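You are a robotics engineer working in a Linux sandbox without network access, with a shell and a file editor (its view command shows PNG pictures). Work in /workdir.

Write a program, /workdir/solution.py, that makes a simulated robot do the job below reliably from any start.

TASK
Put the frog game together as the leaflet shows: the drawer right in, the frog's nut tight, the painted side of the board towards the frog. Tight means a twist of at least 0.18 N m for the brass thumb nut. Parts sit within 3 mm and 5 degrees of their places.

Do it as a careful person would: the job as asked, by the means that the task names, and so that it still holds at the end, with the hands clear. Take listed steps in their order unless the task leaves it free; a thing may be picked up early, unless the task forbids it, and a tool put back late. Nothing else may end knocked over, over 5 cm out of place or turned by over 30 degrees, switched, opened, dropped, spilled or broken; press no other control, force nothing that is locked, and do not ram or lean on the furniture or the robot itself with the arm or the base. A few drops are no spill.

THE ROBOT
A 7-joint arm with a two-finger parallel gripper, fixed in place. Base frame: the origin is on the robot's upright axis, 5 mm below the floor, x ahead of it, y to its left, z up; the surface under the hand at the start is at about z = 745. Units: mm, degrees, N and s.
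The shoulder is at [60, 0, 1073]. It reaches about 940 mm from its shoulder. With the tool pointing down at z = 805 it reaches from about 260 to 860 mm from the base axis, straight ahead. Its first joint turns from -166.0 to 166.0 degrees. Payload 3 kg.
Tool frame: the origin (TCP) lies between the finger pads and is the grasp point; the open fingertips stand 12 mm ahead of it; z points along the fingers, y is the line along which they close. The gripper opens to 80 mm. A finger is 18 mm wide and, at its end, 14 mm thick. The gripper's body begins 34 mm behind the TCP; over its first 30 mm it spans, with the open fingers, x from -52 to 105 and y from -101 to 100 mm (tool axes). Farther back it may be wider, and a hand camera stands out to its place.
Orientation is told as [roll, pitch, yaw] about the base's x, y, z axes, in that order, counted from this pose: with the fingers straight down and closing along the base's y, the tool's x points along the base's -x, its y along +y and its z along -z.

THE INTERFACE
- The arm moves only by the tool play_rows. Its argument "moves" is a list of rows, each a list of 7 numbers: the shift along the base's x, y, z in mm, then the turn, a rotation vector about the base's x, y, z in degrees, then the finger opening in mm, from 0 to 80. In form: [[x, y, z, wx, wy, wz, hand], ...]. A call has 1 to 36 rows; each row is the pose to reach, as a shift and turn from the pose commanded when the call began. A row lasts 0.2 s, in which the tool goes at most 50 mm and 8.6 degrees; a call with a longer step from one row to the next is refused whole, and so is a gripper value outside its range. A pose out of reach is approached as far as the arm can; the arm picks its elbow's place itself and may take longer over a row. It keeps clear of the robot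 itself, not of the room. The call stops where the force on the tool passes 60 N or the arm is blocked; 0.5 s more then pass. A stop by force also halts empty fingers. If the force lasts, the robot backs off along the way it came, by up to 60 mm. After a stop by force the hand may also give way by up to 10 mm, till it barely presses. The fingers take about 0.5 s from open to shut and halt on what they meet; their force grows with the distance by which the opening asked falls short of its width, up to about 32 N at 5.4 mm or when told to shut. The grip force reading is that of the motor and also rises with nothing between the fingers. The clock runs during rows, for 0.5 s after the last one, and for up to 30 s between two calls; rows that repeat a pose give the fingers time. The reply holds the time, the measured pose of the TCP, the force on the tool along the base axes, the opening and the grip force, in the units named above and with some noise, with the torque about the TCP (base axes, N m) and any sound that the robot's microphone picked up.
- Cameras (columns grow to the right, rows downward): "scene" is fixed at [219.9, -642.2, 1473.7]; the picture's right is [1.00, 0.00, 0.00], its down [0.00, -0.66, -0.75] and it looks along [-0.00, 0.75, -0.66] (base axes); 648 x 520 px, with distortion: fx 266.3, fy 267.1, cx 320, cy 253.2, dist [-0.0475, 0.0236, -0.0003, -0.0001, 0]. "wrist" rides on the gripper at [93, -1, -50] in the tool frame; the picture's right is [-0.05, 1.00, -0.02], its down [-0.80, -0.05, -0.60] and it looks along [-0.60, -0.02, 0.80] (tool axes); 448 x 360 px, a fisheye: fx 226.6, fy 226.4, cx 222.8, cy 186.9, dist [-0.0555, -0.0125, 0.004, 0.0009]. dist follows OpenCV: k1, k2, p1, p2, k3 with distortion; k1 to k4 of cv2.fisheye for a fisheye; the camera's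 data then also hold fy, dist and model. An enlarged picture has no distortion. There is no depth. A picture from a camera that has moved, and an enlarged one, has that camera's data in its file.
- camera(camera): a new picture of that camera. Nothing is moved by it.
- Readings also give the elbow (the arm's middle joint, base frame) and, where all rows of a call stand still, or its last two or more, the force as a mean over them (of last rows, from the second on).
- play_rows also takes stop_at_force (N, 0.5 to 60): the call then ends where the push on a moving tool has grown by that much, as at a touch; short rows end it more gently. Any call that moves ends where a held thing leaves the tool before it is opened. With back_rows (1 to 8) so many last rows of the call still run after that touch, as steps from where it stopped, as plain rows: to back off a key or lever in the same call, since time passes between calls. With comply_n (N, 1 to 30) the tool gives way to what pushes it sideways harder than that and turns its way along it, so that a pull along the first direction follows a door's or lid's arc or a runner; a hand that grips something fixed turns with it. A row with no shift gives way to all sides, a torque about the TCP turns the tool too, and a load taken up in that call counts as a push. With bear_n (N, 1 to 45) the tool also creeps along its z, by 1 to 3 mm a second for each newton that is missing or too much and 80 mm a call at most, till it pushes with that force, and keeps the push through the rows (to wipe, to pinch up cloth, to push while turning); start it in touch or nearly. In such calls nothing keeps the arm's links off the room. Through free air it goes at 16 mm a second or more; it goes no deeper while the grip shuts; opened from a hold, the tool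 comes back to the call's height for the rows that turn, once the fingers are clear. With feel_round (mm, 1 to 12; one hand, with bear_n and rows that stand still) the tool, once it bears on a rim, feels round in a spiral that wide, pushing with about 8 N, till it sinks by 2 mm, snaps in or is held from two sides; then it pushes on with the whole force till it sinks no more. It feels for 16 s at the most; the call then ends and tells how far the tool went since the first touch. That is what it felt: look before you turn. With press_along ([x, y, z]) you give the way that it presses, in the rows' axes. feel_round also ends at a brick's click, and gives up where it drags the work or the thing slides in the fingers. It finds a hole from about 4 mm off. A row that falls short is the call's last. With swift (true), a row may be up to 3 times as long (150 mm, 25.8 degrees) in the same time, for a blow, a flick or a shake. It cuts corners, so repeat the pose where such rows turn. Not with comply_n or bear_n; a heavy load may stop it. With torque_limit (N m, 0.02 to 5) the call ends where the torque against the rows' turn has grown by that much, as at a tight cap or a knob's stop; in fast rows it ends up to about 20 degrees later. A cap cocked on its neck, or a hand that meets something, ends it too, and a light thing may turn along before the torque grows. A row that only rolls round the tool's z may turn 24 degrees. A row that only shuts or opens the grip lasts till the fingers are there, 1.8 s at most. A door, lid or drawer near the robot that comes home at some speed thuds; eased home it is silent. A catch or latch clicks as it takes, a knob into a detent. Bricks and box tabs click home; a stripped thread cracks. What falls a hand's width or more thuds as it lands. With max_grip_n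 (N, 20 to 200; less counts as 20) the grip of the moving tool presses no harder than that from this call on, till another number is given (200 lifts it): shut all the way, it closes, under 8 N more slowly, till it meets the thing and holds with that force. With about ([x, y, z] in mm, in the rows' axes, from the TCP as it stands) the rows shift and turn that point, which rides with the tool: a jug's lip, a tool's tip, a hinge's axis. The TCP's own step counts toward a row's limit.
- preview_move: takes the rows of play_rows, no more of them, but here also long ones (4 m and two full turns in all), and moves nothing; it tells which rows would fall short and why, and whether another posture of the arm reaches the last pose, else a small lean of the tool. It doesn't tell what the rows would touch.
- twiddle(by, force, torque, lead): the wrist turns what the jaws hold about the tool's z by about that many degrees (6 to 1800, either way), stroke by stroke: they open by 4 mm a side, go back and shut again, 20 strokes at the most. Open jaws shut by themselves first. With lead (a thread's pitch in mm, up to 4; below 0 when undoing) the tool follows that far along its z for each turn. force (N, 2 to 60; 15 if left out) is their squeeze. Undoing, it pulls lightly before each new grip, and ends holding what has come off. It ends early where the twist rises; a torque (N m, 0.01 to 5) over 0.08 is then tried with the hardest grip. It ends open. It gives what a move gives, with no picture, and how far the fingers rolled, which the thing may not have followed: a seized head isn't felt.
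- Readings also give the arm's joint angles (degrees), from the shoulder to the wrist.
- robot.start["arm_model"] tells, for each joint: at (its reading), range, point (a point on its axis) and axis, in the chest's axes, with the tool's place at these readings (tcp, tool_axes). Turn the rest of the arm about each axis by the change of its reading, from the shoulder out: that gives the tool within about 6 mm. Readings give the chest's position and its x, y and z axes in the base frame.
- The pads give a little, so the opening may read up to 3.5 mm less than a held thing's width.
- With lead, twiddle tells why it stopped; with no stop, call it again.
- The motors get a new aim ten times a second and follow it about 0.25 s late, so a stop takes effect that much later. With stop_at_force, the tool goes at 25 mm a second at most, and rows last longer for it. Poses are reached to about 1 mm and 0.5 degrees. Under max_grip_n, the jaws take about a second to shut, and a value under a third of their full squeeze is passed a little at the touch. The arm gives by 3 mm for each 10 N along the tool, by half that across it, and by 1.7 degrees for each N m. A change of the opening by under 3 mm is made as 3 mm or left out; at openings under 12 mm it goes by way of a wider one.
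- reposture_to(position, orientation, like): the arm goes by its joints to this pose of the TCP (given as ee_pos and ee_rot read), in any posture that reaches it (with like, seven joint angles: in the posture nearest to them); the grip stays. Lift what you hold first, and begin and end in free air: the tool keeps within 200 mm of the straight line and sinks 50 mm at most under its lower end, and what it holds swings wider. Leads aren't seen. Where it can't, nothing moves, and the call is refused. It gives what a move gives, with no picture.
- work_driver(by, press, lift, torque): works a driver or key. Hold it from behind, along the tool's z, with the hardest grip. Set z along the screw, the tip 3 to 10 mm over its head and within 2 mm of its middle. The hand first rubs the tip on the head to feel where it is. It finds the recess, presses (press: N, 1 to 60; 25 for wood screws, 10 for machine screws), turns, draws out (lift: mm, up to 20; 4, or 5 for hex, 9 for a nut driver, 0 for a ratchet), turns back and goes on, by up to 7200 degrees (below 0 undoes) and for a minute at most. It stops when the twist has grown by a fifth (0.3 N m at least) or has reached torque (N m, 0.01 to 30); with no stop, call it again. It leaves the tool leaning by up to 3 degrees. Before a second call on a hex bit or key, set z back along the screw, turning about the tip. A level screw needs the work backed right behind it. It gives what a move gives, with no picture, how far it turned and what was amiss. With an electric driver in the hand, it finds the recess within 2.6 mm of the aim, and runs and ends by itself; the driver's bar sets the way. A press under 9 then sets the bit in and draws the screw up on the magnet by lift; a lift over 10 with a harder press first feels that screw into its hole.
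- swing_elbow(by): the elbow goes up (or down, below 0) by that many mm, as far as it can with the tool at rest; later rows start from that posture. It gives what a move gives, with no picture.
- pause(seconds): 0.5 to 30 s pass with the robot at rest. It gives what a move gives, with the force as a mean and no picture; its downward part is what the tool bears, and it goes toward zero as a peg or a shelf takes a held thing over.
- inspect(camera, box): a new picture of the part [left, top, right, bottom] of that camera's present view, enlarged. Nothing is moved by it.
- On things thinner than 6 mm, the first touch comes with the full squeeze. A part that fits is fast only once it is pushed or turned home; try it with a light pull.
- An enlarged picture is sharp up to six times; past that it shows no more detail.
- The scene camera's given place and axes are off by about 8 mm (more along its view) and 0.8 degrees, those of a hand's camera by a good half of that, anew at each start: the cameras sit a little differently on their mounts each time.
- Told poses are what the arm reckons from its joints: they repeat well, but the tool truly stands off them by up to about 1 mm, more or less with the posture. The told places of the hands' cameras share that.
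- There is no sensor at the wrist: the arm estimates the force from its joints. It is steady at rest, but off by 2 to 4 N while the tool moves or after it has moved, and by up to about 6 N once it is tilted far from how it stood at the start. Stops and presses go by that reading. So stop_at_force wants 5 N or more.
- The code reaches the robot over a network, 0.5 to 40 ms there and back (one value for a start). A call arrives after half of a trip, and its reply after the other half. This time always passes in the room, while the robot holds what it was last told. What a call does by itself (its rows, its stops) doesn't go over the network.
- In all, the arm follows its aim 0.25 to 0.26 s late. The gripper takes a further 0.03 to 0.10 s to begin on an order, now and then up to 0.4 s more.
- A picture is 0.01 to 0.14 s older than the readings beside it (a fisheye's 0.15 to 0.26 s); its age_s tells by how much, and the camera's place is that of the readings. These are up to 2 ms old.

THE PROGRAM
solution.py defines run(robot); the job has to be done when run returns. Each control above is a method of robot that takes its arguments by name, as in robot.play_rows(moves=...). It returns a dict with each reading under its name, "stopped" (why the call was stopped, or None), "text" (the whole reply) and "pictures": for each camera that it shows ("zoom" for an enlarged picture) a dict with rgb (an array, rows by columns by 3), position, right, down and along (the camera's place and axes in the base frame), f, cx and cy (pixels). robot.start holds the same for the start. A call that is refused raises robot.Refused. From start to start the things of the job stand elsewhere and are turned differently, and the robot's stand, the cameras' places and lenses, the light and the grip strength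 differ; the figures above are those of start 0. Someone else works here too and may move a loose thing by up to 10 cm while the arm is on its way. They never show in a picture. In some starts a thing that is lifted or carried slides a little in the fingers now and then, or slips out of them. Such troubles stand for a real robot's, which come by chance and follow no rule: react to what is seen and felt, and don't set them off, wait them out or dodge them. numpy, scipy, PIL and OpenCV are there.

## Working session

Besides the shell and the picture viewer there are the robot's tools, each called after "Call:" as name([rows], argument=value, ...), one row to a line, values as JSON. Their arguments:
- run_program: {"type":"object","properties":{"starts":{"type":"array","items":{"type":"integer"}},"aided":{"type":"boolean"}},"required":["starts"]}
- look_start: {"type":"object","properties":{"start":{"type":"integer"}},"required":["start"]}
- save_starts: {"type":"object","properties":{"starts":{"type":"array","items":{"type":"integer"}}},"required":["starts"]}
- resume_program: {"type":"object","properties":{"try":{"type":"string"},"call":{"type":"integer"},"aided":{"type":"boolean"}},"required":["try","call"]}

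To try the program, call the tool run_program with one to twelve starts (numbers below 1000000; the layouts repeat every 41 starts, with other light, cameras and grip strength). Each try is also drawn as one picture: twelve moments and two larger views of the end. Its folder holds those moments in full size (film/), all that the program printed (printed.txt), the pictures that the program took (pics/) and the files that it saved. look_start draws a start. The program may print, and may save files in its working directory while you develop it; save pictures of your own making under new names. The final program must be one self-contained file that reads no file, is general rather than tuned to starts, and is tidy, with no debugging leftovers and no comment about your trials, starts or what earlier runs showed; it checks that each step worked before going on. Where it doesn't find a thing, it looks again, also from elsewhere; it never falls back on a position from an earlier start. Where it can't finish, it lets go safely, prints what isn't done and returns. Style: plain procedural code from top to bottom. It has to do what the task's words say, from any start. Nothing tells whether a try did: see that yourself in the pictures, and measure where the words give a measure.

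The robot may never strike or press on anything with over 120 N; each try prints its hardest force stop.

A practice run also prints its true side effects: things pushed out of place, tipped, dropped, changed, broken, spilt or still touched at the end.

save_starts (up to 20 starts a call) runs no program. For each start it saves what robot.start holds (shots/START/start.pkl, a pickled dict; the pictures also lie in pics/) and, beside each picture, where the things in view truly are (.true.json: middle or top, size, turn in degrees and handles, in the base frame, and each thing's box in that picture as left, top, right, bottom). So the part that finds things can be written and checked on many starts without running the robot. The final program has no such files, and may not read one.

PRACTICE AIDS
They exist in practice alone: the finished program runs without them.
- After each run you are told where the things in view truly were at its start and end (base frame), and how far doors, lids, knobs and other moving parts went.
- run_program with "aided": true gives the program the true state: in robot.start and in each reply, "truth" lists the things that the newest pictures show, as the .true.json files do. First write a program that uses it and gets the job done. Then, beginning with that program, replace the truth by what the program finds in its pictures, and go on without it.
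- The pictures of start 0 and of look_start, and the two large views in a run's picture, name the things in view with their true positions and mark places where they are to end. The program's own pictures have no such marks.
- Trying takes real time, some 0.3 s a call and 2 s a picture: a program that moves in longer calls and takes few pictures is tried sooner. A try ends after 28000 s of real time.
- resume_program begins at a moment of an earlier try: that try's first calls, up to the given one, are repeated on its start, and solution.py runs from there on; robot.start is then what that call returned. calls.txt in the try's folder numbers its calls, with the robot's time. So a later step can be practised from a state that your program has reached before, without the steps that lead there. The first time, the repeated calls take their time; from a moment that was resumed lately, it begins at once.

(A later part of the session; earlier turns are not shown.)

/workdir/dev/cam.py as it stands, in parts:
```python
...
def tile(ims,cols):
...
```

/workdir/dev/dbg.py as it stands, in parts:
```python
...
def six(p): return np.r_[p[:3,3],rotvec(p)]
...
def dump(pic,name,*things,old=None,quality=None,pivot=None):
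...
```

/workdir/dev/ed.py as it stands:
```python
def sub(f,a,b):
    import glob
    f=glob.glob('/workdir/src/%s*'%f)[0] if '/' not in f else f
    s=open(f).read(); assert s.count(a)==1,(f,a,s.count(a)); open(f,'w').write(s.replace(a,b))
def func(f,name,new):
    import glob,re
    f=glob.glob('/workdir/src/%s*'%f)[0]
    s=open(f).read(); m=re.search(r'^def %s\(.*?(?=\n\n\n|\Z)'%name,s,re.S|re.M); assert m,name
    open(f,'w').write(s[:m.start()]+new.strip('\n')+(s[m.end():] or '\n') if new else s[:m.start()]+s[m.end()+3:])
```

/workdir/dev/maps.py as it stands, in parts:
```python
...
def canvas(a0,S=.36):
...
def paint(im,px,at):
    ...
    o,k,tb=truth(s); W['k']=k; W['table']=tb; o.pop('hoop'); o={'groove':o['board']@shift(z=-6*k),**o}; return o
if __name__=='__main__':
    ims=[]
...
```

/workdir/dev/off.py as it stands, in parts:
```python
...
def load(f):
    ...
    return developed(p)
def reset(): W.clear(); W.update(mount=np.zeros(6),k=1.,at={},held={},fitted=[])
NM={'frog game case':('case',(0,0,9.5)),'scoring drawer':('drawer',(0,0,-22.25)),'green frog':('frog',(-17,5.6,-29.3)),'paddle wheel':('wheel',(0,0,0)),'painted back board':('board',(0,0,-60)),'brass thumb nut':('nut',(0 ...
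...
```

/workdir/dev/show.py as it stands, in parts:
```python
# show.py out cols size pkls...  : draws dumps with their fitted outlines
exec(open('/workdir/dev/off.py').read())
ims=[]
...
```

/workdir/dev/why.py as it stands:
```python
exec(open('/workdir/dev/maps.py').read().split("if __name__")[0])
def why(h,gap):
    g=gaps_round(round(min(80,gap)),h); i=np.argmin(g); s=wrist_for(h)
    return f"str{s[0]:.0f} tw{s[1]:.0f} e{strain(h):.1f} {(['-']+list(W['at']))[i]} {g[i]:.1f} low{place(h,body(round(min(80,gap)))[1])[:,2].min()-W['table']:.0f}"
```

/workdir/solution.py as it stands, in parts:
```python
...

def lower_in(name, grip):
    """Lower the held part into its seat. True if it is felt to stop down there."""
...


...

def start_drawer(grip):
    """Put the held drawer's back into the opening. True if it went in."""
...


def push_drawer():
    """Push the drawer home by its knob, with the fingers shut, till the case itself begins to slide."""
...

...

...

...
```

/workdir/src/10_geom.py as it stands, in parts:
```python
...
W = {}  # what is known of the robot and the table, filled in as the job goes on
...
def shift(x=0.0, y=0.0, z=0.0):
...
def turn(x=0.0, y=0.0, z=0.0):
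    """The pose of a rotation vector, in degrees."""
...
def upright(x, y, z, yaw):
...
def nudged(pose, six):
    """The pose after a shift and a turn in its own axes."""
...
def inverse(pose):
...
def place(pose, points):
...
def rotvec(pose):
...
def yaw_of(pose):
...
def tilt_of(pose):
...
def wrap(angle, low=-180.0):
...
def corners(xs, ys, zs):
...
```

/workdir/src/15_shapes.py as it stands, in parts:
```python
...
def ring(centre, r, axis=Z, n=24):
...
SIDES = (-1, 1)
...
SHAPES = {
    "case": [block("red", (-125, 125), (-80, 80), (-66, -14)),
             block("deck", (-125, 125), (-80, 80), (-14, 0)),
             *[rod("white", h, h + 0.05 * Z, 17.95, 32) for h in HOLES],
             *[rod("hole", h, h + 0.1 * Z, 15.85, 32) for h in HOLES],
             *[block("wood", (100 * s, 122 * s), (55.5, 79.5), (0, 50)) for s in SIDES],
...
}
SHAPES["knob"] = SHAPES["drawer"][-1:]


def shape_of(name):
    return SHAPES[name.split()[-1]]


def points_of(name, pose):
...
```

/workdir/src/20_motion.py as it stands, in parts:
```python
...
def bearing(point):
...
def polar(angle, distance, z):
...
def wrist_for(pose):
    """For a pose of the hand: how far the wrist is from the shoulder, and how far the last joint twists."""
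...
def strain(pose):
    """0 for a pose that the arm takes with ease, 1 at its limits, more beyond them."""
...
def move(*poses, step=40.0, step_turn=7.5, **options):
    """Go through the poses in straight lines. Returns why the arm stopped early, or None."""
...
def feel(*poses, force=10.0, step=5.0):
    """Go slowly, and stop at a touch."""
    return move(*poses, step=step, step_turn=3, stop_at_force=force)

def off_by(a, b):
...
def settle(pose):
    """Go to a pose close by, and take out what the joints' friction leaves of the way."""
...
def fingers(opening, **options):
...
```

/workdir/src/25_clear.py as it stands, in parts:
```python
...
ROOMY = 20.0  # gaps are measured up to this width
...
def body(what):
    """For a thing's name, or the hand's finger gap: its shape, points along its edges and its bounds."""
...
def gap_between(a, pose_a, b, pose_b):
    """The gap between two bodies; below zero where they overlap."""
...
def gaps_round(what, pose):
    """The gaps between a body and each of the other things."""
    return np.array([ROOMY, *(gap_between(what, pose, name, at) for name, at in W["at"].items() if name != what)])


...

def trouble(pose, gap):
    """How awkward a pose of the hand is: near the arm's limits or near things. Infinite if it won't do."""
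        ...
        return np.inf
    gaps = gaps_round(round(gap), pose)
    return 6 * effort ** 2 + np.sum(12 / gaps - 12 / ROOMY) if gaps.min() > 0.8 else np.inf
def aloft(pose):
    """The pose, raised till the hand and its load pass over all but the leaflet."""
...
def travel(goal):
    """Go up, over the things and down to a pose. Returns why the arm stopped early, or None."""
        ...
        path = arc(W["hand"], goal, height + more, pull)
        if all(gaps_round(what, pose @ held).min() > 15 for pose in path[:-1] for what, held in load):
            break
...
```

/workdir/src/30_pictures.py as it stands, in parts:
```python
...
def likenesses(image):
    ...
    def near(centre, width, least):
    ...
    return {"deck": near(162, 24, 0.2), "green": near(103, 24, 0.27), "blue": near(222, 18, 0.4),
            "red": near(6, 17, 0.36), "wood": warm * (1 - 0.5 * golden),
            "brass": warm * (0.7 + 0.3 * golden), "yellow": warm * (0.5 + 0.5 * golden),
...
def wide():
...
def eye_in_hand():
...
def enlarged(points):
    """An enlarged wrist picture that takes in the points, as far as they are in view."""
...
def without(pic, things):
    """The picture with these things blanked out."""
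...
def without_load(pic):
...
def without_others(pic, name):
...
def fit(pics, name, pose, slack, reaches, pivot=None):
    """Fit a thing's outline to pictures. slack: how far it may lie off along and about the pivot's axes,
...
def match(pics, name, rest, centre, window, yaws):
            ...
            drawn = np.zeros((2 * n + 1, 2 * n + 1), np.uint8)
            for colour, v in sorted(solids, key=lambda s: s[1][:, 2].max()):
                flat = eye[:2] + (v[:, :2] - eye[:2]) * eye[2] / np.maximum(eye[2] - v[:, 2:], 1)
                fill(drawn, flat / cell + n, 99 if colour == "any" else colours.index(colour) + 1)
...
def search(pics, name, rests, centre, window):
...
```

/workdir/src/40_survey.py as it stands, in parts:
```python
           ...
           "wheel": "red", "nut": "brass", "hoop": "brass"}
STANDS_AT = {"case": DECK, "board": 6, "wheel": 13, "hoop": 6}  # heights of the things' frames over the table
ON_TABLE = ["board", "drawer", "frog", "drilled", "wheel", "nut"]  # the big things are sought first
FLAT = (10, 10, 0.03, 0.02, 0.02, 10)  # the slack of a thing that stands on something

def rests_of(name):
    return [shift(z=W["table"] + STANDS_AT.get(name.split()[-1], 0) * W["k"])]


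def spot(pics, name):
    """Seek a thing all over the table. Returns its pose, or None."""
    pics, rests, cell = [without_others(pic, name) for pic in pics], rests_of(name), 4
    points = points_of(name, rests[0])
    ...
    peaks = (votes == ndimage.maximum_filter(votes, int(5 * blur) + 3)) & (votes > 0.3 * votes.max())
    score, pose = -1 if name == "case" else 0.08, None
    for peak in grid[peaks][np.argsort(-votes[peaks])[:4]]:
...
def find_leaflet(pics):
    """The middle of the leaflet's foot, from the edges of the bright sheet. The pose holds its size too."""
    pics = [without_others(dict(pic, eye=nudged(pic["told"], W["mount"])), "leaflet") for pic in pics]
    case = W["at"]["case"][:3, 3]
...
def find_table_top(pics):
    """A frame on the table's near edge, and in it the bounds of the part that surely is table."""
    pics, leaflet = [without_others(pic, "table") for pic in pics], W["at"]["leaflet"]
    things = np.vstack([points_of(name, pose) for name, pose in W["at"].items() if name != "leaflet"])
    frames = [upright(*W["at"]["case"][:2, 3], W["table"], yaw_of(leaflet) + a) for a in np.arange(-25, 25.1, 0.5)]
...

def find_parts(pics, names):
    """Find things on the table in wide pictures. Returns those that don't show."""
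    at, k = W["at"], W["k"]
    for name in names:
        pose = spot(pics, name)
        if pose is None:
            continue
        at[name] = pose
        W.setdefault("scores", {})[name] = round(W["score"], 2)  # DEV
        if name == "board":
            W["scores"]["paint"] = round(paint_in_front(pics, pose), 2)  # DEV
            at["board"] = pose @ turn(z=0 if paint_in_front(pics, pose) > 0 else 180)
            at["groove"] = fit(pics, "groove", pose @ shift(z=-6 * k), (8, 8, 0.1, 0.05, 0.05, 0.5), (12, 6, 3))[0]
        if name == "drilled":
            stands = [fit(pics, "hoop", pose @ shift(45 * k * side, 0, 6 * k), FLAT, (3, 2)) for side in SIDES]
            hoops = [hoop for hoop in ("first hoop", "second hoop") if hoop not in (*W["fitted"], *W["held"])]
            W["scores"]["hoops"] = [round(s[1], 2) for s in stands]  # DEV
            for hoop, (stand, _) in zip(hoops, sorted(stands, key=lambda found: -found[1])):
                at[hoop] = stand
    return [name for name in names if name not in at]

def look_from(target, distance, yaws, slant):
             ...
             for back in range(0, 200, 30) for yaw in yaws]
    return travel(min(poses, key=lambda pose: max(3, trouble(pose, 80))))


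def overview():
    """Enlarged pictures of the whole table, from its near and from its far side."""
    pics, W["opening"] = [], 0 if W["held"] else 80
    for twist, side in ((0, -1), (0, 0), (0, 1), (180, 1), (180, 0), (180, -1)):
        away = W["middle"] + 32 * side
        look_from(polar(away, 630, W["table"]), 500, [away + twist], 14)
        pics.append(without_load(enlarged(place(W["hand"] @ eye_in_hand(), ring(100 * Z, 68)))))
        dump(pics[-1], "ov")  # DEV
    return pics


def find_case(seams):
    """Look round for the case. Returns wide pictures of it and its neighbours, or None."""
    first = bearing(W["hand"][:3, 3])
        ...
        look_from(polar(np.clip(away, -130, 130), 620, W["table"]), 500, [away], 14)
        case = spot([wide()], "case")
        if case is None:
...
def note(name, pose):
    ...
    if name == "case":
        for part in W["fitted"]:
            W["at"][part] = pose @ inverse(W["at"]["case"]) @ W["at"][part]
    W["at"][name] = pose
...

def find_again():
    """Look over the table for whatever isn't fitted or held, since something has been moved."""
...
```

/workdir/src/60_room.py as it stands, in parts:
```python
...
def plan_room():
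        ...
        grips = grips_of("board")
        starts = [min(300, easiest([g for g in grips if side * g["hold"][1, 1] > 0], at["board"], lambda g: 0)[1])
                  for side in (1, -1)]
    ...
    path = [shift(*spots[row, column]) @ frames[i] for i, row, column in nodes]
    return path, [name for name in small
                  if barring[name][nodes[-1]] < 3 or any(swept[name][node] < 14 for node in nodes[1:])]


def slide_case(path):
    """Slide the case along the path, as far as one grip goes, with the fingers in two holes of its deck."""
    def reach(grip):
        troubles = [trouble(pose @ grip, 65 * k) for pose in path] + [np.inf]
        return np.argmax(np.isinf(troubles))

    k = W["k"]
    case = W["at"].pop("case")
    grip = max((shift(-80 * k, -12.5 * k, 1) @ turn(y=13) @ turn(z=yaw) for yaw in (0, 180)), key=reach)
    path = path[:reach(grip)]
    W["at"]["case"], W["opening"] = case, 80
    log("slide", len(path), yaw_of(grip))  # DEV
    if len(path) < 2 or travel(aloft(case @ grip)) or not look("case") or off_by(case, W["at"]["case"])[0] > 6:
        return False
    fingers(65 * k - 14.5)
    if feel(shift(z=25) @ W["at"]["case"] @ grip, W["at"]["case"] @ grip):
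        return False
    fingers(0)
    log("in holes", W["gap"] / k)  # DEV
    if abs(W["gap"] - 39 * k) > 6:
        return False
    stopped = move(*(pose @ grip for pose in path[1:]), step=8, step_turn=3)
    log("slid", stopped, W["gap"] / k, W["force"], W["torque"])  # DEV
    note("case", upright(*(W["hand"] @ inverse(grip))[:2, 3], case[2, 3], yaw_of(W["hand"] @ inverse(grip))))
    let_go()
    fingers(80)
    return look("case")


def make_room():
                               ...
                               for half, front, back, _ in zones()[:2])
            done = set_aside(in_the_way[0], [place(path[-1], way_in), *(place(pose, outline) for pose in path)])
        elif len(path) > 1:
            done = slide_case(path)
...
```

View /tmp/a.png

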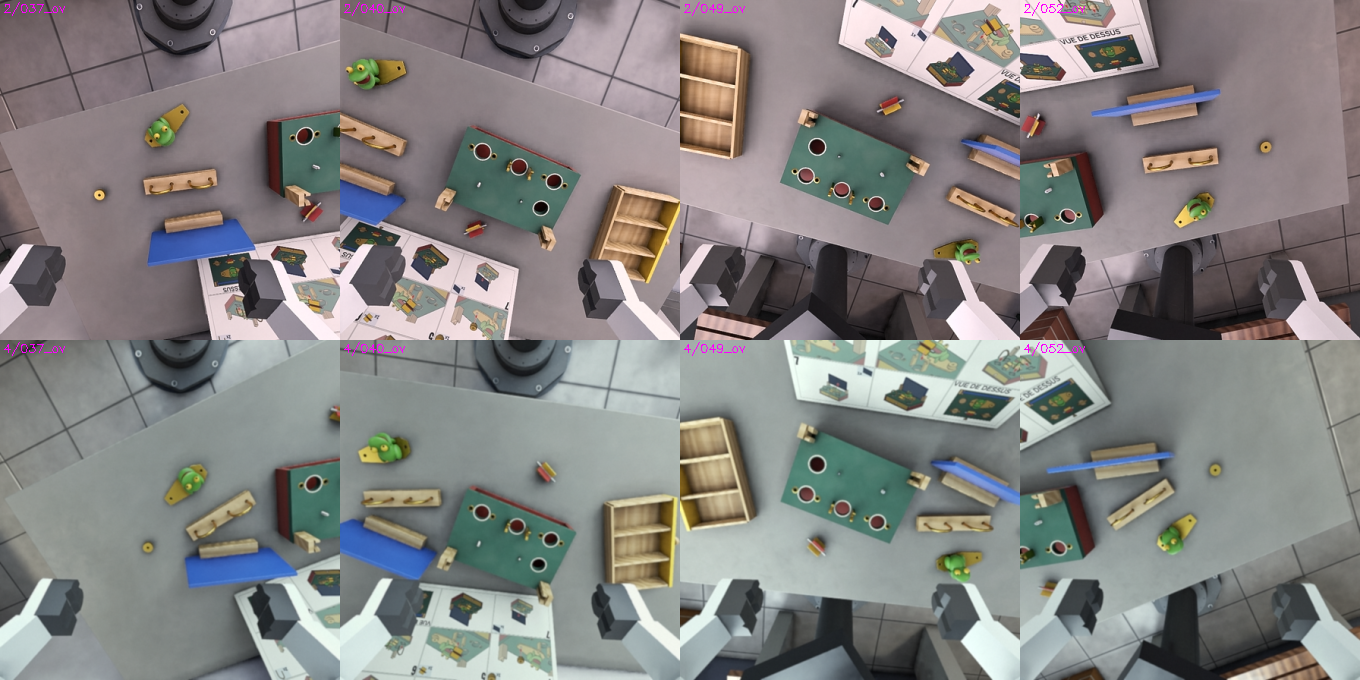

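```bash
cd /workdir && python3 - <<'P'
exec(open('dev/ed.py').read())
sub('15','''def shape_of(name):
    return SHAPES[name.split()[-1]]
''','''def kind_of(name):
    return name.split()[-1]


def shape_of(name):
    return SHAPES[kind_of(name)]
''')
func('25','gaps_round','''
def all_but(*names):
    return {name: pose for name, pose in W["at"].items() if name not in names}


def gaps_round(what, pose, things):
    """The gaps between a body and each of the things."""
    return np.array([ROOMY, *(gap_between(what, pose, name, at) for name, at in things.items())])
''')
sub('25','def trouble(pose, gap):','def trouble(pose, gap, things):')
sub('25','gaps_round(round(gap), pose)','gaps_round(round(gap), pose, things)')
sub('25','''for name, at in W["at"].items()
                                            if name != "leaflet")])''','''
                                            for name, at in all_but("leaflet").items())])''')
sub('25','[:, 2].max() \n','[:, 2].max()\n')
sub('25','gaps_round(what, pose @ held).min()','gaps_round(what, pose @ held, W["at"]).min()')
func('30','without_others','')
sub('30','''            "red": near(6, 17, 0.36), "wood"''','''            "pale blue": near(226, 20, 0.18), "red": near(6, 17, 0.36), "wood"''')
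s=open('src/40_survey.py').read()
s=s.replace('without_others(pic, name)','without(pic, all_but(name))').replace('without_others(dict(pic, eye=nudged(pic["told"], W["mount"])), "leaflet")','without(dict(pic, eye=nudged(pic["told"], W["mount"])), all_but("leaflet"))').replace('without_others(pic, "table")','without(pic, W["at"])').replace('name.split()[-1]','kind_of(name)').replace('trouble(pose, 80)','trouble(pose, 80, W["at"])').replace('W["at"].items() if name != "leaflet"]','all_but("leaflet").items()]')
open('src/40_survey.py','w').write(s)
sub('40','''ON_TABLE =''','''TUMBLED = {"frog": [(68, 0, 0), (-90, 0, 0), (-115, 32, 0), (100, 46, 0)], "nut": [(180, 0, 0), (90, 0, 0)],
           "hoop": [(90, 0, 0)]}  # the other ways in which they can come to lie
ON_TABLE =''')
sub('40',', "wheel": 13, "hoop": 6}',', "wheel": 13}')
func('40','rests_of','''
def rests_of(name):
    """A thing's ways to rest on the table, the usual one first, as poses at x = y = yaw = 0."""
    usual = [] if kind_of(name) == "hoop" else [shift(z=W["table"] + STANDS_AT.get(name, 0) * W["k"])]
    return usual + [shift(z=W["table"] - points_of(name, turn(*tumble))[:, 2].min()) @ turn(*tumble)
                    for tumble in TUMBLED.get(kind_of(name), [])]
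''')
sub('40','''def spot(pics, name):''','''def spot(pics, name, rests):''')
sub('40','''    pics, rests, cell = [without(pic, all_but(name)) for pic in pics], rests_of(name), 4''','''    pics, cell = [without(pic, all_but(name)) for pic in pics], 4''')
sub('40','''-1 if name == "case" else 0.08, None''','''{"case": -1, "board": -0.1, "drawer": 0.25}.get(name, 0.08), None''')
sub('40','spot([wide()], "case")','spot([wide()], "case", rests_of("case"))')
func('40','find_parts','''
def find_parts(pics, names):
    """Find things that stand on the table in their usual way."""
    at, k = W["at"], W["k"]
    for name in names:
        pose = spot(pics, name, rests_of(name)[:1])
        if pose is None:
            continue
        at[name] = pose
        W.setdefault("scores", {})[name] = round(W["score"], 2)  # DEV
        if name == "board":
            W["scores"]["paint"] = round(paint_in_front(pics, pose), 2)  # DEV
            at["board"] = pose @ turn(z=0 if paint_in_front(pics, pose) > 0 else 180)
            at["groove"] = fit(pics, "groove", pose @ shift(z=-6 * k), (8, 8, 0.1, 0.05, 0.05, 0.5), (12, 6, 3))[0]
        if name == "drilled":
            if abs(wrap(yaw_of(pose) - W.setdefault("rack yaw", yaw_of(pose)))) > 90:
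                at["drilled"] = pose @ turn(z=180)
            for hoop, side in W["racked"].items():
                at[hoop] = fit(pics, "hoop", at["drilled"] @ shift(45 * k * side, 0, 6 * k), FLAT, (3, 2))[0]
''')
func('40','overview','''
def overview():
    """Enlarged pictures of the whole table, from its near and from its far side, each time from other places."""
    pics, W["opening"] = [], 0 if W["held"] else 80
    aside, askew, distance = [(0, 0, 630), (9, 25, 660), (-9, -25, 600)][W["overviews"] % 3]
    W["overviews"] += 1
    for twist, side in ((0, -1), (0, 0), (0, 1), (180, 1), (180, 0), (180, -1)):
        away = W["middle"] + 32 * side + aside
        look_from(polar(away, distance, W["table"]), 500, [away + twist + askew, away + twist], 14)
        pics.append(without_load(enlarged(place(W["hand"] @ eye_in_hand(), ring(100 * Z, 68)))))
        dump(pics[-1], "ov")  # DEV
    return pics
''')
sub('40','''        for part in W["fitted"]:
''','''        for part in W["seated"]:
''')
func('40','find_again','''
def see_how_it_lies(name):
    """Look closely, from three sides, at a part that may have tumbled."""
    pose, pics = W["at"][name], []
    middle = points_of(name, pose).mean(0)
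    for twist in (-70, 30, 130):
        look_from(middle, 230, bearing(middle) + twist + np.array([0, 30, -30]), 25)
        pics.append(without(enlarged(around(name, pose, 25)), all_but(name)))
    fits = [fit(pics, name, search(pics, name, [rest], middle, 30)[1], np.add(FLAT, [0, 0, 0.3, 1, 1, 0]),
                (8, 4, 2, 2, 1.2)) for rest in rests_of(name)]
    W["at"][name] = max(fits, key=lambda found: found[1])[0]
    for i, pic in enumerate(pics): dump(pic, f"lies{i}_{name}", (name, W["at"][name]))  # DEV
    log("lies", name, np.array([q for _, q in fits]), six(W["at"][name]), tilt_of(W["at"][name]))  # DEV


def find_again():
    """Look over the table for whatever isn't seated or held, since something has been moved or has fallen."""
    pics = overview()
    case = search(pics, "case", rests_of("case"), W["at"]["case"][:3, 3], 130)[1]
    case, quality = fit(pics, "case", case, FLAT, (8, 4, 2))
    log("again", six(inverse(W["at"]["case"]) @ case), quality)  # DEV
    if quality > 0.4:
        note("case", case)
    sought = [name for name in ON_TABLE if name not in (*W["seated"], *W["held"], *W["fallen"])]
    before, W["at"] = W["at"], all_but(*sought, *W["racked"], *["groove"] * ("board" in sought))
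    find_parts(pics, sought)
    W["at"] = {**before, **W["at"]}
    for name in W["fallen"]:
        pose = spot(pics, name, rests_of(name))
        log("fallen", name, W["score"])  # DEV
        if pose is not None:
            W["at"][name] = pose
            see_how_it_lies(name)
''')
P
cat > src/50_handling.py <<'E'
# ---------------------------------------------------------------- picking up and putting down

# In the case's frame: where each part belongs, and how far it may be turned there.
SEATS = {"drawer": (0, -13.5, -60, [0]), "frog": (0, 20, 0, [0]), "nut": (62, 20, 4, [0, 180]),
         "wheel": (0, -45, 28, [0, 180]), "first hoop": (-80, -45, -11, [0, 180]),
         "second hoop": (80, -45, -11, [0, 180]), "board": (0, 67.5, 0, [0])}
STROKE = 60  # the hand can turn this far on the nut without meeting the frog


def seats_of(name):
    *point, yaws = SEATS[name]
    spins = range(-48, 49, 12) if name == "wheel" else [0]
    return [upright(*np.array(point) * W["k"], yaw) @ turn(x=spin) for yaw in yaws for spin in spins]


def drawer_in_by(depth):
    """The held drawer's pose in the case's frame, with its back that deep in the opening."""
    return shift(0, depth - 161.5 * W["k"], -57.5 * W["k"])


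def grips_of(name):
    """The ways to hold a part. Each has the hand's pose in the part's frame as it takes hold and once the
    pads have squared the part, the width gripped and a price."""
    def family(point, yaws, most_lean, width, price=0.0, roll=0.0, back=0.0):
        return [{"take": upright(*point, yaw) @ turn(x=roll) @ turn(y=lean) @ shift(z=back),
                 "hold": upright(*point, STROKE / 2 if name == "nut" else yaw) @ turn(y=lean) @ shift(z=back),
                 "width": width * k, "price": price + (lean / 12) ** 2 + abs(roll)}
                for yaw in yaws for lean in range(-most_lean, most_lean + 1, 12)]

    k = W["k"]
    if name == "drawer":
        return [g for s in SIDES for g in family((37.5 * k * s, -15, 41 * k - 14), (-90, 90), 24, 6)]
    if name == "frog":
        return [g for up in (3, 6) for g in family((0, -13 * k, 38 * k + up), (-90, 90), 72, 39, up - 3)]
    if name == "nut":
        return family((0, 0, 14 * k + 4), range(0, 360, 15), 0, 24)
    if name == "wheel":  # by the axle's ends, or by two paddles
        return family((0, 0, 0), (-90, 90), 48, 62, back=6) + family((0, 0, 11 * k), (0, 180), 36, 26, 60, back=5)
    if name == "board":
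        return [g for x, roll, yaw in product((-75, -60, -45, 45, 60, 75), (-10, -5, 0, 5, 10), (0, 180))
                for g in family((x * k, 0, 120 * k - 12), [yaw], 36, 8,
                                (x / 45) ** 2 + 8 * ((x > 0) == (yaw == 0)), roll)]
    # A hoop is held across its legs or by its crown; one that lies flat, with the fingertips' corners.
    flat = [upright(0, 0, 30 * k, yaw) @ shift(-12.8) @ turn(y=-42) for yaw in (-90, 90)]
    return (family((0, 0, 64.8 * k - 28), (-90, 90), 36, 54) + family((0, 0, 61 * k), (0, 180), 24, 6, 15, back=3)
            + [{"take": pose, "hold": pose, "width": 54 * k, "price": 40} for pose in flat])


def grips_with_seats(name):
    """The part's grips, each with its best seat and the trouble of bringing the part there added to its price."""
    known, grips, things = {}, [], all_but(name)
    seats = [drawer_in_by(55)] if name == "drawer" else seats_of(name)
    also = {"drawer": [shift(y=-65)], "nut": [turn(z=-STROKE)]}.get(name, [])
    for grip in grips_of(name):
        options = []
        for seat in seats:
            poses = [W["at"]["case"] @ seat @ change @ grip["hold"] for change in (np.eye(4), *also)]
            key = tuple(poses[0].round(2).flat)
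            if key not in known:
                known[key] = sum(trouble(pose, grip["width"] + 9, things) for pose in poses)
            options.append(dict(grip, seat=seat, price=grip["price"] + known[key] + (tilt_of(poses[0]) / 24) ** 2))
        grips.append(min(options, key=lambda option: option["price"]))
    return grips


def easiest(grips, name, things):
    """The least troublesome grip on a part among the things, and its cost."""
    least, best = np.inf, None
    for grip in sorted(grips, key=lambda grip: grip["price"]):
        if grip["price"] < least:
            total = grip["price"] + trouble(things[name] @ grip["take"], min(80, grip["width"] + 16), things)
            if total < least:
                least, best = total, grip
    return best, least


def holding(grip):
    return abs(W["gap"] - grip["width"]) < 3.5


def pick_up(name, grip):
    """Take a part, looking at it on the way down, and lift it. False if it has moved or isn't in the fingers."""
    def over(height):
        return shift(z=height) @ W["at"][name] @ grip["take"]

    W["opening"], planned = 80, W["at"][name]
    if travel(aloft(over(55))) or not look(name):
        return False
    if off_by(planned, W["at"][name])[0] > 3 and easiest([grip], name, W["at"])[0] is None:
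        return False
    if off_by(W["hand"], over(55))[0] > 15 and (feel(over(55)) or not look(name)):
        return False
    W["opening"] = grip["width"] + 16
    move(over(55), over(55))
    if feel(over(0)) and off_by(W["hand"], over(0))[0] > 2.5:
        return False
    settle(over(0))
    fingers(0)
    miss = inverse(W["hand"]) @ over(0)
    log("grip", name, W["gap"], grip["width"], six(miss), "" if holding(grip) else "BAD")  # DEV
    if holding(grip):
        W["taken from"] = W["at"].pop(name)
        W["held"][name] = shift(miss[0, 3], 0, miss[2, 3]) @ turn(y=rotvec(miss)[1]) @ inverse(grip["hold"])
        move(shift(z=30) @ W["hand"], step=5)
    return holding(grip)


def let_go():
    """Open the fingers a little and draw them up out of the way."""
    fingers(W["gap"] + 9)
    for name in list(W["held"]):
        W["at"][name] = W["hand"] @ W["held"].pop(name)
    move(shift(z=25) @ W["hand"], step=8)
    travel(aloft(W["hand"]))


def measure_load(name, grip):
    """See how the part sits in the fingers by now. False if it has gone or can't be made out."""
    if not holding(grip):
        return False
    hand, held, big = W["hand"], W["held"][name], name in ("drawer", "board")
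    slack = np.array([0.3, 0.05, 0.1, 0.03, 1.5, 0.03] if big else [0.5, 0.3, 0.1, 0.15, 0.4, 2])
    pic = enlarged(around(name, hand @ held, 10))
    pic["like"]["blue"] = pic["like"]["pale blue"]  # the board is seen at a grazing angle
    pose, quality = fit([pic], name, hand @ held, slack, (3, 1.5, 1), hand)
    starts = [shift(z=-down) @ hand @ turn(y=tipped) @ held for down, tipped in product((0, 10, 20), (0, -12, 12))]
    slid = max((fit([pic], name, start, slack + [4, 0, 4, 0, 5, 0], (12, 8, 4, 2, 1.2, 1), hand) for start in starts),
               key=lambda found: found[1])
    if slid[1] > quality + (0.08 if name == "board" else 0.2):
        log("SLID", quality, slid[1])  # DEV
        pose, quality = slid
    dump(pic, "held_" + name, (name, pose), old=hand @ held, quality=quality, pivot=hand)  # DEV
    distance, angle = off_by(pose @ inverse(held), hand)
    if quality > 0.25 and (name != "drawer" or distance > 3 or angle > 2):  # the drawer is seen too close for less
        W["held"][name] = inverse(hand) @ pose
    return quality > 0.25


def put_down(name, pose):
    """Set the held part down at a pose and let go. False if it slipped out on the way."""
    hand = pose @ inverse(W["held"][name])
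    if not travel(aloft(hand)) and not feel(shift(z=22) @ hand):
        feel(shift(z=-1.5) @ hand, force=7, step=2)
    if W["gap"] > 2:
        let_go()
    return name not in W["held"]


def plan_aside(name, keep_out=(), limit=np.inf):
    """A grip and a free place on the table for a part, from where it can be fitted at a cost under the limit."""
    things, later, options = all_but(name), grips_with_seats(name), []
    grips = [dict(grip, take=grip["hold"], price=easiest([grip], name, W["at"])[1], first=grip)
             for grip in grips_of(name)]
    frame, low, high = W["top"]
    spots = place(frame, corners(np.arange(low[0], high[0], 30), np.arange(low[1], high[1], 30), [0]))
    taken = KDTree(np.vstack([*(place(pose, body(other)[1][::3] * W["k"]) for other, pose in things.items()),
                              *keep_out])[:, :2])
    size = np.linalg.norm(points_of(name, np.eye(4))[:, :2], axis=1).max()
    room = np.minimum(taken.query(spots[:, :2])[0], np.minimum(30 - overhang(spots), size + 70))
    order = np.argsort(np.linalg.norm(spots - W["at"][name][:3, 3], axis=1) - 8 * room)
    for spot_at, yaw, rest in product(spots[order[:120]], range(0, 360, 30), rests_of(name)[:1]):
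        pose = upright(*spot_at[:2], 0, yaw) @ rest
        skin = place(pose, body(name)[1][::7] * W["k"])
        if overhang(skin).max() < -15 and taken.query(skin[:, :2])[0].min() > 12 < gaps_round(name, pose, things).min():
            grip, there = easiest(grips, name, {**things, name: pose})
            onward = easiest(later, name, {**things, name: pose})[1] if grip else np.inf
            if onward < limit:
                options.append((there + onward + len(options) / 5, grip["first"], pose))
        if len(options) > 15:
            break
    log("aside", name, len(options), *[(round(o[0]), six(o[2])) for o in sorted(options, key=lambda o: o[0])[:1]])  # DEV
    return min(options, key=lambda option: option[0], default=[0])[1:]


def set_aside(name, grip, pose):
    return pick_up(name, grip) and measure_load(name, grip) and put_down(name, pose)


E
python3 - <<'P'
exec(open('/workdir/dev/ed.py').read())
sub('60','''min(300, easiest([g for g in grips if side * g["hold"][1, 1] > 0], at["board"], lambda g: 0)[1])''','''min(300, easiest([g for g in grips if side * g["hold"][1, 1] > 0], "board", all_but("case"))[1])''')
sub('60','''    return path, [name for name in small
                  if barring[name][nodes[-1]] < 3 or any(swept[name][node] < 14 for node in nodes[1:])]
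''','''    hemmed_in = [name for name in small if easiest(grips_of(name), name, {**all_but("drawer"), "case": path[-1]})[1]
                 > easiest(grips_of(name), name, at)[1] + 50]
    return path, [name for name in small if name in hemmed_in or barring[name][nodes[-1]] < 3
                  or any(swept[name][node] < 14 for node in nodes[1:])]
''')
func('60','slide_case','''
def slide_case(path):
    """Slide the case along the path, as far as one grip goes, with the fingers in two holes of its deck."""
    def reach(grip):
        troubles = [trouble(pose @ grip, 65 * k, all_but("case")) for pose in path] + [np.inf]
        return np.argmax(np.isinf(troubles))

    k, case, W["opening"] = W["k"], W["at"]["case"], 80
    grip = max((shift(-80 * k, -12.5 * k, 1) @ turn(y=13) @ turn(z=yaw) for yaw in (0, 180)), key=reach)
    path = path[:reach(grip)]
    log("slide", len(path), yaw_of(grip))  # DEV
    if len(path) < 2 or travel(aloft(case @ grip)) or not look("case") or off_by(case, W["at"]["case"])[0] > 6:
        return False
    fingers(65 * k - 14.5)
    if feel(shift(z=25) @ W["at"]["case"] @ grip, W["at"]["case"] @ grip):
        return False
    fingers(0)
    log("in holes", W["gap"] / k)  # DEV
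    if abs(W["gap"] - 39 * k) > 6:
        return False
    raised = [shift(z=5) @ pose @ grip for pose in path]  # flat on its feet, the case would dig in
    stopped = feel(*raised, path[-1] @ grip, force=35)
    log("slid", stopped, W["gap"] / k, W["force"], W["torque"])  # DEV
    note("case", upright(*(W["hand"] @ inverse(grip))[:2, 3], case[2, 3], yaw_of(W["hand"] @ inverse(grip))))
    let_go()
    fingers(80)
    return look("case") and not stopped
''')
sub('60','''            done = set_aside(in_the_way[0], [place(path[-1], way_in), *(place(pose, outline) for pose in path)])
''','''            plan = plan_aside(in_the_way[0], [place(path[-1], way_in), *(place(pose, outline) for pose in path)])
            done = plan and set_aside(in_the_way[0], *plan)
''')
P
cat > src/70_job.py <<'E'
# ---------------------------------------------------------------- the steps of the leaflet

# How high over its seat a part first meets the case, and how low it comes once it has found its way in.
ENTRIES = {"frog": (16, 3.5), "nut": (12, 8.5), "wheel": (18, 3.5), "hoop": (11, 3), "board": (50, 6)}
PROBES = [(0, 0), (0, 0), (1.2, 0), (-1.2, 0), (0, 1), (0, -1), (2.5, 0), (-2.5, 0)]  # offsets tried in turn


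def hand_for(name, pose_in_case):
    return W["at"]["case"] @ pose_in_case @ inverse(W["held"][name])


def bring_over(name, grip, pose_in_case):
    """Carry the held part to high over a pose in the case, and measure both."""
    for _ in range(3):
        if travel(aloft(hand_for(name, pose_in_case))) or not measure_load(name, grip):
            return False
        if look("case"):
            return (trouble(hand_for(name, shift(z=1) @ grip["seat"]), grip["width"], W["at"]) < np.inf
                    and not travel(aloft(hand_for(name, pose_in_case))))
        find_again()
    return False


def lower_in(name, grip):
    """Lower the held part into its seat. True if it is felt to stop down there."""
    mouth, low = np.array(ENTRIES[kind_of(name)]) * W["k"]
    above = shift(z=mouth + 5) @ grip["seat"]
    if not bring_over(name, grip, above):
        return False
    for probe in PROBES:
        if W["hand"][2, 3] < hand_for(name, above)[2, 3]:
            move(shift(z=hand_for(name, above)[2, 3] + 3 - W["hand"][2, 3]) @ W["hand"], step=5)
        elif feel(shift(z=3) @ hand_for(name, above)):
            move(shift(z=12) @ W["hand"], step=5)
        if not measure_load(name, grip):
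            return False
        if not look("case"):
            if not bring_over(name, grip, above):
                return False
            continue
        offset = shift(*place(turn(z=yaw_of(W["hand"])), [*probe, 0]))
        settle(offset @ hand_for(name, above))
        touched = feel(shift(z=-8) @ offset @ hand_for(name, grip["seat"]), force=8, step=2.5)
        height = (W["hand"] - hand_for(name, grip["seat"]))[2, 3]
        log("lowered", name, probe, six(inverse(W["at"]["case"] @ grip["seat"]) @ W["hand"] @ W["held"][name]))  # DEV
        if touched and holding(grip) and height < low:
            return True
    return False


def screw_down():
    """Turn the nut down its stud, stroke by stroke, till it twice stands a twist well over 0.18 N m."""
    grip, W["opening"] = grips_of("nut")[0], 24 * W["k"] + 12
    seated = W["at"]["nut"] @ grip["hold"]
    if off_by(W["hand"], seated)[0] > 12 and (travel(aloft(seated)) or not look("case")
                                              or feel(shift(z=2) @ W["at"]["nut"] @ grip["hold"])):
        return False
    start, stops = upright(*W["hand"][:3, 3], yaw_of(seated)), 0
    for turns in np.arange(0, 9, STROKE / 360):
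        if turns:
            start[2, 3] = max(start[2, 3] - STROKE / 360, seated[2, 3])
            move(start, step_turn=8)
        torque = 0.28 if turns < 7.5 else 0.21  # smooth pads slip before the higher one
        reply = call("twiddle", by=STROKE, force=20, torque=torque, lead=1.0)
        stops = stops + 1 if "torque" in (reply["stopped"] or "") else 0
        if stops or not turns: log("twiddled", turns, six(inverse(seated) @ W["hand"]), reply["text"][:150].replace("\n", "|"))  # DEV
        if stops == 2:
            break
    let_go()
    return stops == 2


def start_drawer(grip):
    """Put the held drawer's back into the opening. True if it went in."""
    def held_squarely():
        return (measure_load("drawer", grip)
                and np.less(off_by(inverse(W["held"]["drawer"]), grip["hold"]), (6, 3.5)).all())

    before = drawer_in_by(-8)
    if travel(aloft(hand_for("drawer", before))) or not held_squarely() or feel(hand_for("drawer", before)):
        return False
    for side, up in ((0, 0), (0, -1.8), (1.2, 0), (-1.2, 0), (0, 1.8)):
        if not held_squarely():
            return False
        offset = shift(side, 0, up)
        settle(hand_for("drawer", offset @ before))
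        if not feel(hand_for("drawer", offset @ drawer_in_by(15)), force=6, step=1.5):
            feel(hand_for("drawer", offset @ grip["seat"]), force=7, step=4)
        log("drawer", side, up, six(inverse(W["at"]["case"] @ grip["seat"]) @ W["hand"] @ W["held"]["drawer"]))  # DEV
        if off_by(W["hand"], hand_for("drawer", grip["seat"]))[0] < 20:
            return True
        move(hand_for("drawer", before), step=8)
    return False


def push_drawer():
    """Push the drawer home by its knob, with the fingers shut, till the case itself begins to slide."""
    def pusher(y, stance):
        return W["at"]["case"] @ shift(0, y, 2 - 38 * k) @ stance

    def awkward(stance):
        return max(4, trouble(pusher(out, stance), 0, W["at"]) + strain(pusher(home, stance))
                   + 12 / max(0.01, gap_between(0, pusher(home, stance), "case", W["at"]["case"])))

    k, W["opening"] = W["k"], 0
    out, home = place(inverse(W["at"]["case"]), W["at"]["drawer"][:3, 3])[1] - 81.5 * k - 24, -95 * k - 10
    stance = min((turn(x=lean) @ turn(z=yaw) for lean in (20, 14, 26) for yaw in (90, -90)), key=awkward)
    if travel(aloft(pusher(out, stance))) or not look("case") or feel(pusher(out, stance)):
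        return False
    feel(pusher(home + 4, stance), force=25, step=4)
    short = home - place(inverse(W["at"]["case"]), W["hand"][:3, 3])[1]
    log("pushed", short, W["force"])  # DEV
    W["at"]["drawer"] = W["at"]["case"] @ shift(y=-max(0, short)) @ seats_of("drawer")[0]
    move(shift(*(-20 * W["at"]["case"][:3, 1])) @ W["hand"], step=8)
    return short < 1


def bring_in(name):
    """Take a part from where it is to its seat, and keep hold of it. False if something went amiss."""
    if name not in W["at"] or (name == "drawer" and not make_room()):
        return False
    grip, cost = easiest(grips_with_seats(name), name, W["at"])
    plan = cost > 60 and name not in ("board", *W["racked"]) and plan_aside(name, limit=cost - 30)
    if plan:
        if not set_aside(name, *plan):
            return False
        grip, cost = easiest(grips_with_seats(name), name, W["at"])
    log("plan", name, cost, grip and (six(grip["take"]), yaw_of(grip["seat"])))  # DEV
    if grip is None:
        return False
    if name != "drawer":
        if not pick_up(name, grip) or not lower_in(name, grip):
            return False
        if name != "nut":
            let_go()
        W["held"].clear()
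        W["at"][name] = W["at"]["case"] @ grip["seat"]
        return True
    # The held drawer hides the case from the camera, so the case is measured before and after.
    if travel(aloft(W["at"]["case"] @ grip["seat"] @ grip["hold"])) or not look("case"):
        return False
    if not pick_up(name, grip) or not start_drawer(grip):
        return False
    let_go()
    return look("case") and off_by(W["at"]["drawer"], W["at"]["case"] @ grip["seat"])[0] < 30


def sits_right(name):
    """Look whether a part is in its seat, from up to three sides."""
    at, W["opening"] = W["at"], 80
    shown = {"drawer": "knob", "nut": "bore"}.get(name, name)
    slant, distance = {"drawer": (8, 230), "board": (40, 330)}.get(name, (25, 230))
    for yaw in (90, 45, 135):
        look_from(points_of(shown, at[name]).mean(0), distance,
                  yaw_of(at["case"]) + yaw + np.array([0, -30, 30, -60, 60]), slant)
        if not look("case"):
            find_again()
            continue
        pic = enlarged(around(shown, at[name], 15))
        starts = [at[name] @ turn(x=spin) for spin in (range(0, 180, 15) if name == "wheel" else [0])]
        pose, quality = max((fit([pic], shown, start, (3, 3, 0.03, 0.02, 0.02, 0.5), (3, 1.5, 1)) for start in starts),
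                            key=lambda found: found[1])
        off = np.linalg.norm(points_of(shown, pose).mean(0) - points_of(shown, at[name]).mean(0))
        dump(pic, "sits_" + name, (shown, pose))  # DEV
        log("sits", name, quality, off, wrap(yaw_of(pose) - yaw_of(at[name])), name == "board" and paint_in_front([pic], pose))  # DEV
        if quality > 0.3 and off < 3 and abs(wrap(yaw_of(pose) - yaw_of(at[name]))) < 5:
            if name != "board" or paint_in_front([pic], pose) > 0:
                return True
    W["seated"].remove(name)
    return False


def put_in(name):
    """One go at fitting a part, from where the last one left it."""
    if name not in W["seated"]:
        if not bring_in(name):
            return False
        W["seated"].append(name)
        W["racked"].pop(name, None)
        W["fallen"].discard(name)
    if (name == "drawer" and not push_drawer()) or (name == "nut" and not screw_down()):
        return False
    return sits_right(name)


def clear_hand():
    """Put back what the hand still holds, or note that it has fallen, and raise the hand."""
    for name in list(W["held"]):
        if W["gap"] < 2 or not put_down(name, W["taken from"]):
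            del W["held"][name]
            W["racked"].pop(name, None)
            W["fallen"] |= {name} if kind_of(name) in TUMBLED else set()
    let_go()


def work():
    for name in SEATS:
        for _ in range(8 * (name not in W["done"])):
            dump(W["wide"], "step_" + name)  # DEV
            if put_in(name):
                W["done"].append(name)
                break
            log("AMISS", name)  # DEV
            clear_hand()
            find_again()
        if name not in W["done"]:
            print("Not done:", *(part + "," for part in SEATS if part not in W["done"]))
            return


def run(robot):
    W.update(robot=robot, opening=80, k=1.0, table=745.0, mount=np.zeros(6), overviews=0, at={}, held={},
             racked={"first hoop": -1, "second hoop": 1}, fallen=set(), seated=[], done=[])
    call("pause", seconds=0.5)
    if not survey():
        print("Nothing is done: the case wasn't found.")
        return
    log(W["mount"], W["k"], W["table"], *W["scores"].values())  # DEV
    work()
E
python3 - <<'P'
exec(open('/workdir/dev/ed.py').read())
sub('15','SHAPES["knob"] = SHAPES["drawer"][-1:]','SHAPES.update(knob=SHAPES["drawer"][-1:], bore=SHAPES["nut"][-1:])')
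sub('/workdir/dev/off.py',"fitted=[])","seated=[],done=[],fallen=set(),racked={'first hoop':-1,'second hoop':1},overviews=0)")
sub('/workdir/dev/why.py',"gaps_round(round(min(80,gap)),h)","gaps_round(round(min(80,gap)),h,W['at'])")
P
cat > dev/sim.py <<'E'
# sim.py pkls... : dry run of the plan with perfect sensing; reports strain/collisions along all moves
exec(open('/workdir/dev/why.py').read())
OUT=[]; IMS=[]
def log(*a):
    if a[0]=='plan': OUT.append(f"{a[1].split()[0]}:{a[2]:.0f}")
    elif a[0]=='aside': OUT.append(f"aside-{a[1]}({a[2]})")
    elif a[0]=='slide': OUT.append(f"slide{a[1]}")
    elif a[0]=='AMISS': OUT.append('AMISS'); raise StopIteration
def check(h,tag):
    s=wrist_for(h)
    if s[0]>722 or abs(s[1]-45)>163 or s[0]<215: WARN.add(f"!{tag}:reach{s[0]//10*10:.0f}/{s[1]//10*10:.0f}")
    for what,held in [(round(min(80,W['gap'])),np.eye(4)),*W['held'].items()]:
        for n,at in W['at'].items():
            if tag=='slide_case' and n in('case',*W['seated']): continue
            if isinstance(what,str) and (n=='case' and tag in('lower_in','start_drawer') or (kind_of(what),n) in(('nut','frog'),('hoop','drilled'),('board','groove'),('hoop','drawer'))): continue
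            if gap_between(what,h@held,n,at)<(-3 if not isinstance(what,str) and n==CUR[0] else 0): WARN.add(f"!{tag}:{what}-{n}")
WARN=set(); CUR=[0]
def play(rows,**o):
    import inspect
    tag=next(f.function for f in inspect.stack(0)[1:] if f.function not in('move','feel','settle','travel','fingers'))
    st=W['hand']
    if W['opening']>0: W['gap']=min(80,W['opening'])
    elif tag=='pick_up': W['gap']=CUR[1]['width']
    elif tag=='slide_case': W['gap']=40*W['k']
    elif tag=='push_drawer': W['gap']=0
    for i,r in enumerate(rows):
        W['hand']=shift(*(st[:3,3]+r[:3]))@turn(*r[3:6])@shift(*-st[:3,3])@st
        if tag=='lower_in' and W['hand'][2,3]<hand_for(CUR[0],CUR[1]['seat'])[2,3]: W['hand']=hand_for(CUR[0],CUR[1]['seat']); return 'touch'
        if (i%3==0 or 'stop_at_force' not in o) and not(tag=='push_drawer' and o.get('stop_at_force')==25): check(W['hand'],tag)
    W['joints']=[0]*6+[-wrist_for(W['hand'])[1]]
_pick=pick_up
def pick_up(n,g): CUR[:]=n,g; return _pick(n,g)
def look(n): return True
def measure_load(n,g): return True
def call(c,**a): return {'stopped':'torque','text':''}
def sits_right(name):
    at=W['at']; W['opening']=80; slant,distance={"drawer": (8, 230), "board": (40, 330)}.get(name, (25, 230))
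    look_from(points_of({"drawer":"knob"}.get(name,name),at[name]).mean(0),distance,yaw_of(at["case"])+90+np.array([0,-30,30,-60,60]),slant); return True
def dry(label):
    OUT.clear(); WARN.clear(); t=time.time()
    im,px=canvas(W['middle'],.27); paint(im,px,W['at'])
    try: work()
    except StopIteration: pass
    im2,px=canvas(W['middle'],.27); paint(im2,px,W['at']); fr,lo,hi=W['top']
    cv2.polylines(im,[px(place(fr,[[lo[0],lo[1],0],[hi[0],lo[1],0],[hi[0],hi[1],0],[lo[0],hi[1],0]])).astype(np.int32)],True,(255,0,255)); cv2.putText(im,label,(4,14),0,.45,(0,255,255))
    IMS.extend([im,im2]); print(label,f'{time.time()-t:.0f}s',*OUT,*sorted(WARN),flush=True)
def first(s): 
    reset(); load(sorted(glob.glob(sorted(d for d in glob.glob('/workdir/runs/0[2-9]*') if int(d.split('start')[-1])%41==s and glob.glob(d+'/0*step_drawer.pkl'))[-1]+'/*step_drawer.pkl'))[0])
if __name__=='__main__':
    for s in sys.argv[1:]: first(int(s)); dry(s)
    cam.W('/tmp/a.png',cam.tile(IMS,4))
E
export OMP_NUM_THREADS=1; (python3 dev/sim.py 0 1 2 3 4 5 6 7 > /tmp/o1 2>&1 &  python3 dev/sim.py 8 9 10 11 12 13 14 16 >/tmp/o2 2>&1; wait); cat /tmp/o1 /tmp/o2
```

```text
0 10s aside-wheel(16) drawer:2 frog:1 nut:7 wheel:2 first:7 second:6 board:3 !let_go:board-case !let_go:drawer-case !let_go:first hoop-case !let_go:second hoop-case !let_go:wheel-case !look_from:reach390/-130 !look_from:reach400/-130 !look_from:reach400/-140 !look_from:reach400/220 !look_from:reach410/200 !look_from:reach410/210 !pick_up:reach540/210 !pick_up:reach550/210 !pick_up:reach550/220 !pick_up:reach560/-120 !pick_up:reach560/-130 !pick_up:reach560/-140 !push_drawer:reach370/210
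1 6s drawer:7 frog:1 nut:7 wheel:16 first:8 second:8 board:2 !let_go:board-case !let_go:drawer-case !let_go:first hoop-case !let_go:second hoop-case !let_go:wheel-case
2 6s aside-drawer(16) drawer:2 frog:1 nut:6 aside-wheel(0) wheel:inf AMISS !let_go:drawer-case
3 9s slide10 drawer:2 frog:1 nut:10 wheel:4 first:15 second:14 board:2 !let_go:47-case !let_go:board-case !let_go:drawer-case !let_go:first hoop-case !let_go:second hoop-case !let_go:wheel-case !slide_case:reach530/210 !slide_case:reach540/-130 !slide_case:reach540/220 !slide_case:reach550/-130
4 9s slide16 drawer:8 frog:2 nut:6 wheel:3 first:12 second:10 board:3 !let_go:48-case !let_go:board-case !let_go:drawer-case !let_go:first hoop-case !let_go:frog-case !let_go:second hoop-case !let_go:wheel-case
5 9s slide20 drawer:7 frog:1 nut:6 wheel:12 first:9 second:7 board:10 !let_go:49-case !let_go:board-case !let_go:drawer-case !let_go:first hoop-case !let_go:second hoop-case !let_go:wheel-case
6 8s slide6 drawer:1 frog:1 nut:6 wheel:5 first:9 second:7 board:inf AMISS !let_go:49-case !let_go:drawer-case !let_go:first hoop-case !let_go:second hoop-case !let_go:wheel-case !slide_case:reach600/-130 !slide_case:reach600/-140 !slide_case:reach600/210 !slide_case:reach610/-130
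7 9s aside-wheel(16) drawer:1 aside-frog(16) frog:1 nut:6 wheel:1 first:8 second:6 board:19 !let_go:board-case !let_go:drawer-case !let_go:first hoop-case !let_go:second hoop-case !let_go:wheel-case
8 9s slide4 drawer:7 frog:1 nut:7 wheel:2 first:7 second:6 board:2 !let_go:52-case !let_go:board-case !let_go:drawer-case !let_go:first hoop-case !let_go:second hoop-case !let_go:wheel-case
9 11s aside-wheel(16) slide14 drawer:7 frog:1 nut:7 wheel:3 first:7 second:6 board:2 !let_go:52-case !let_go:board-case !let_go:drawer-case !let_go:first hoop-case !let_go:second hoop-case !let_go:wheel-case !pick_up:reach630/-130 !pick_up:reach630/210 !pick_up:reach630/220
10 12s aside-frog(16) slide9 drawer:8 frog:1 nut:7 wheel:12 first:8 second:7 board:2 !let_go:51-case !let_go:board-case !let_go:drawer-case !let_go:first hoop-case !let_go:second hoop-case !let_go:wheel-case
11 9s slide6 drawer:8 frog:3 nut:6 wheel:3 first:10 second:11 board:2 !let_go:48-case !let_go:board-case !let_go:drawer-case !let_go:first hoop-case !let_go:frog-case !let_go:second hoop-case !let_go:wheel-case
12 9s slide15 aside-drawer(16) drawer:6 frog:2 nut:6 wheel:1 first:9 second:8 board:9 !let_go:48-case !let_go:board-case !let_go:drawer-case !let_go:first hoop-case !let_go:second hoop-case !let_go:wheel-case
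13 9s slide15 drawer:1 frog:1 nut:7 wheel:2 first:7 second:7 board:3 !let_go:51-case !let_go:board-case !let_go:drawer-case !let_go:first hoop-case !let_go:second hoop-case !let_go:wheel-case !look_from:reach430/-130 !look_from:reach440/-140 !look_from:reach440/220 !look_from:reach450/200 !look_from:reach450/210
14 8s slide15 drawer:1 frog:1 nut:7 wheel:2 first:7 second:6 board:2 !let_go:52-case !let_go:board-case !let_go:drawer-case !let_go:first hoop-case !let_go:second hoop-case !let_go:wheel-case
16 8s slide10 drawer:7 frog:1 nut:7 wheel:3 first:9 second:6 board:12 !let_go:52-case !let_go:board-case !let_go:drawer-case !let_go:first hoop-case !let_go:second hoop-case !let_go:wheel-case
```

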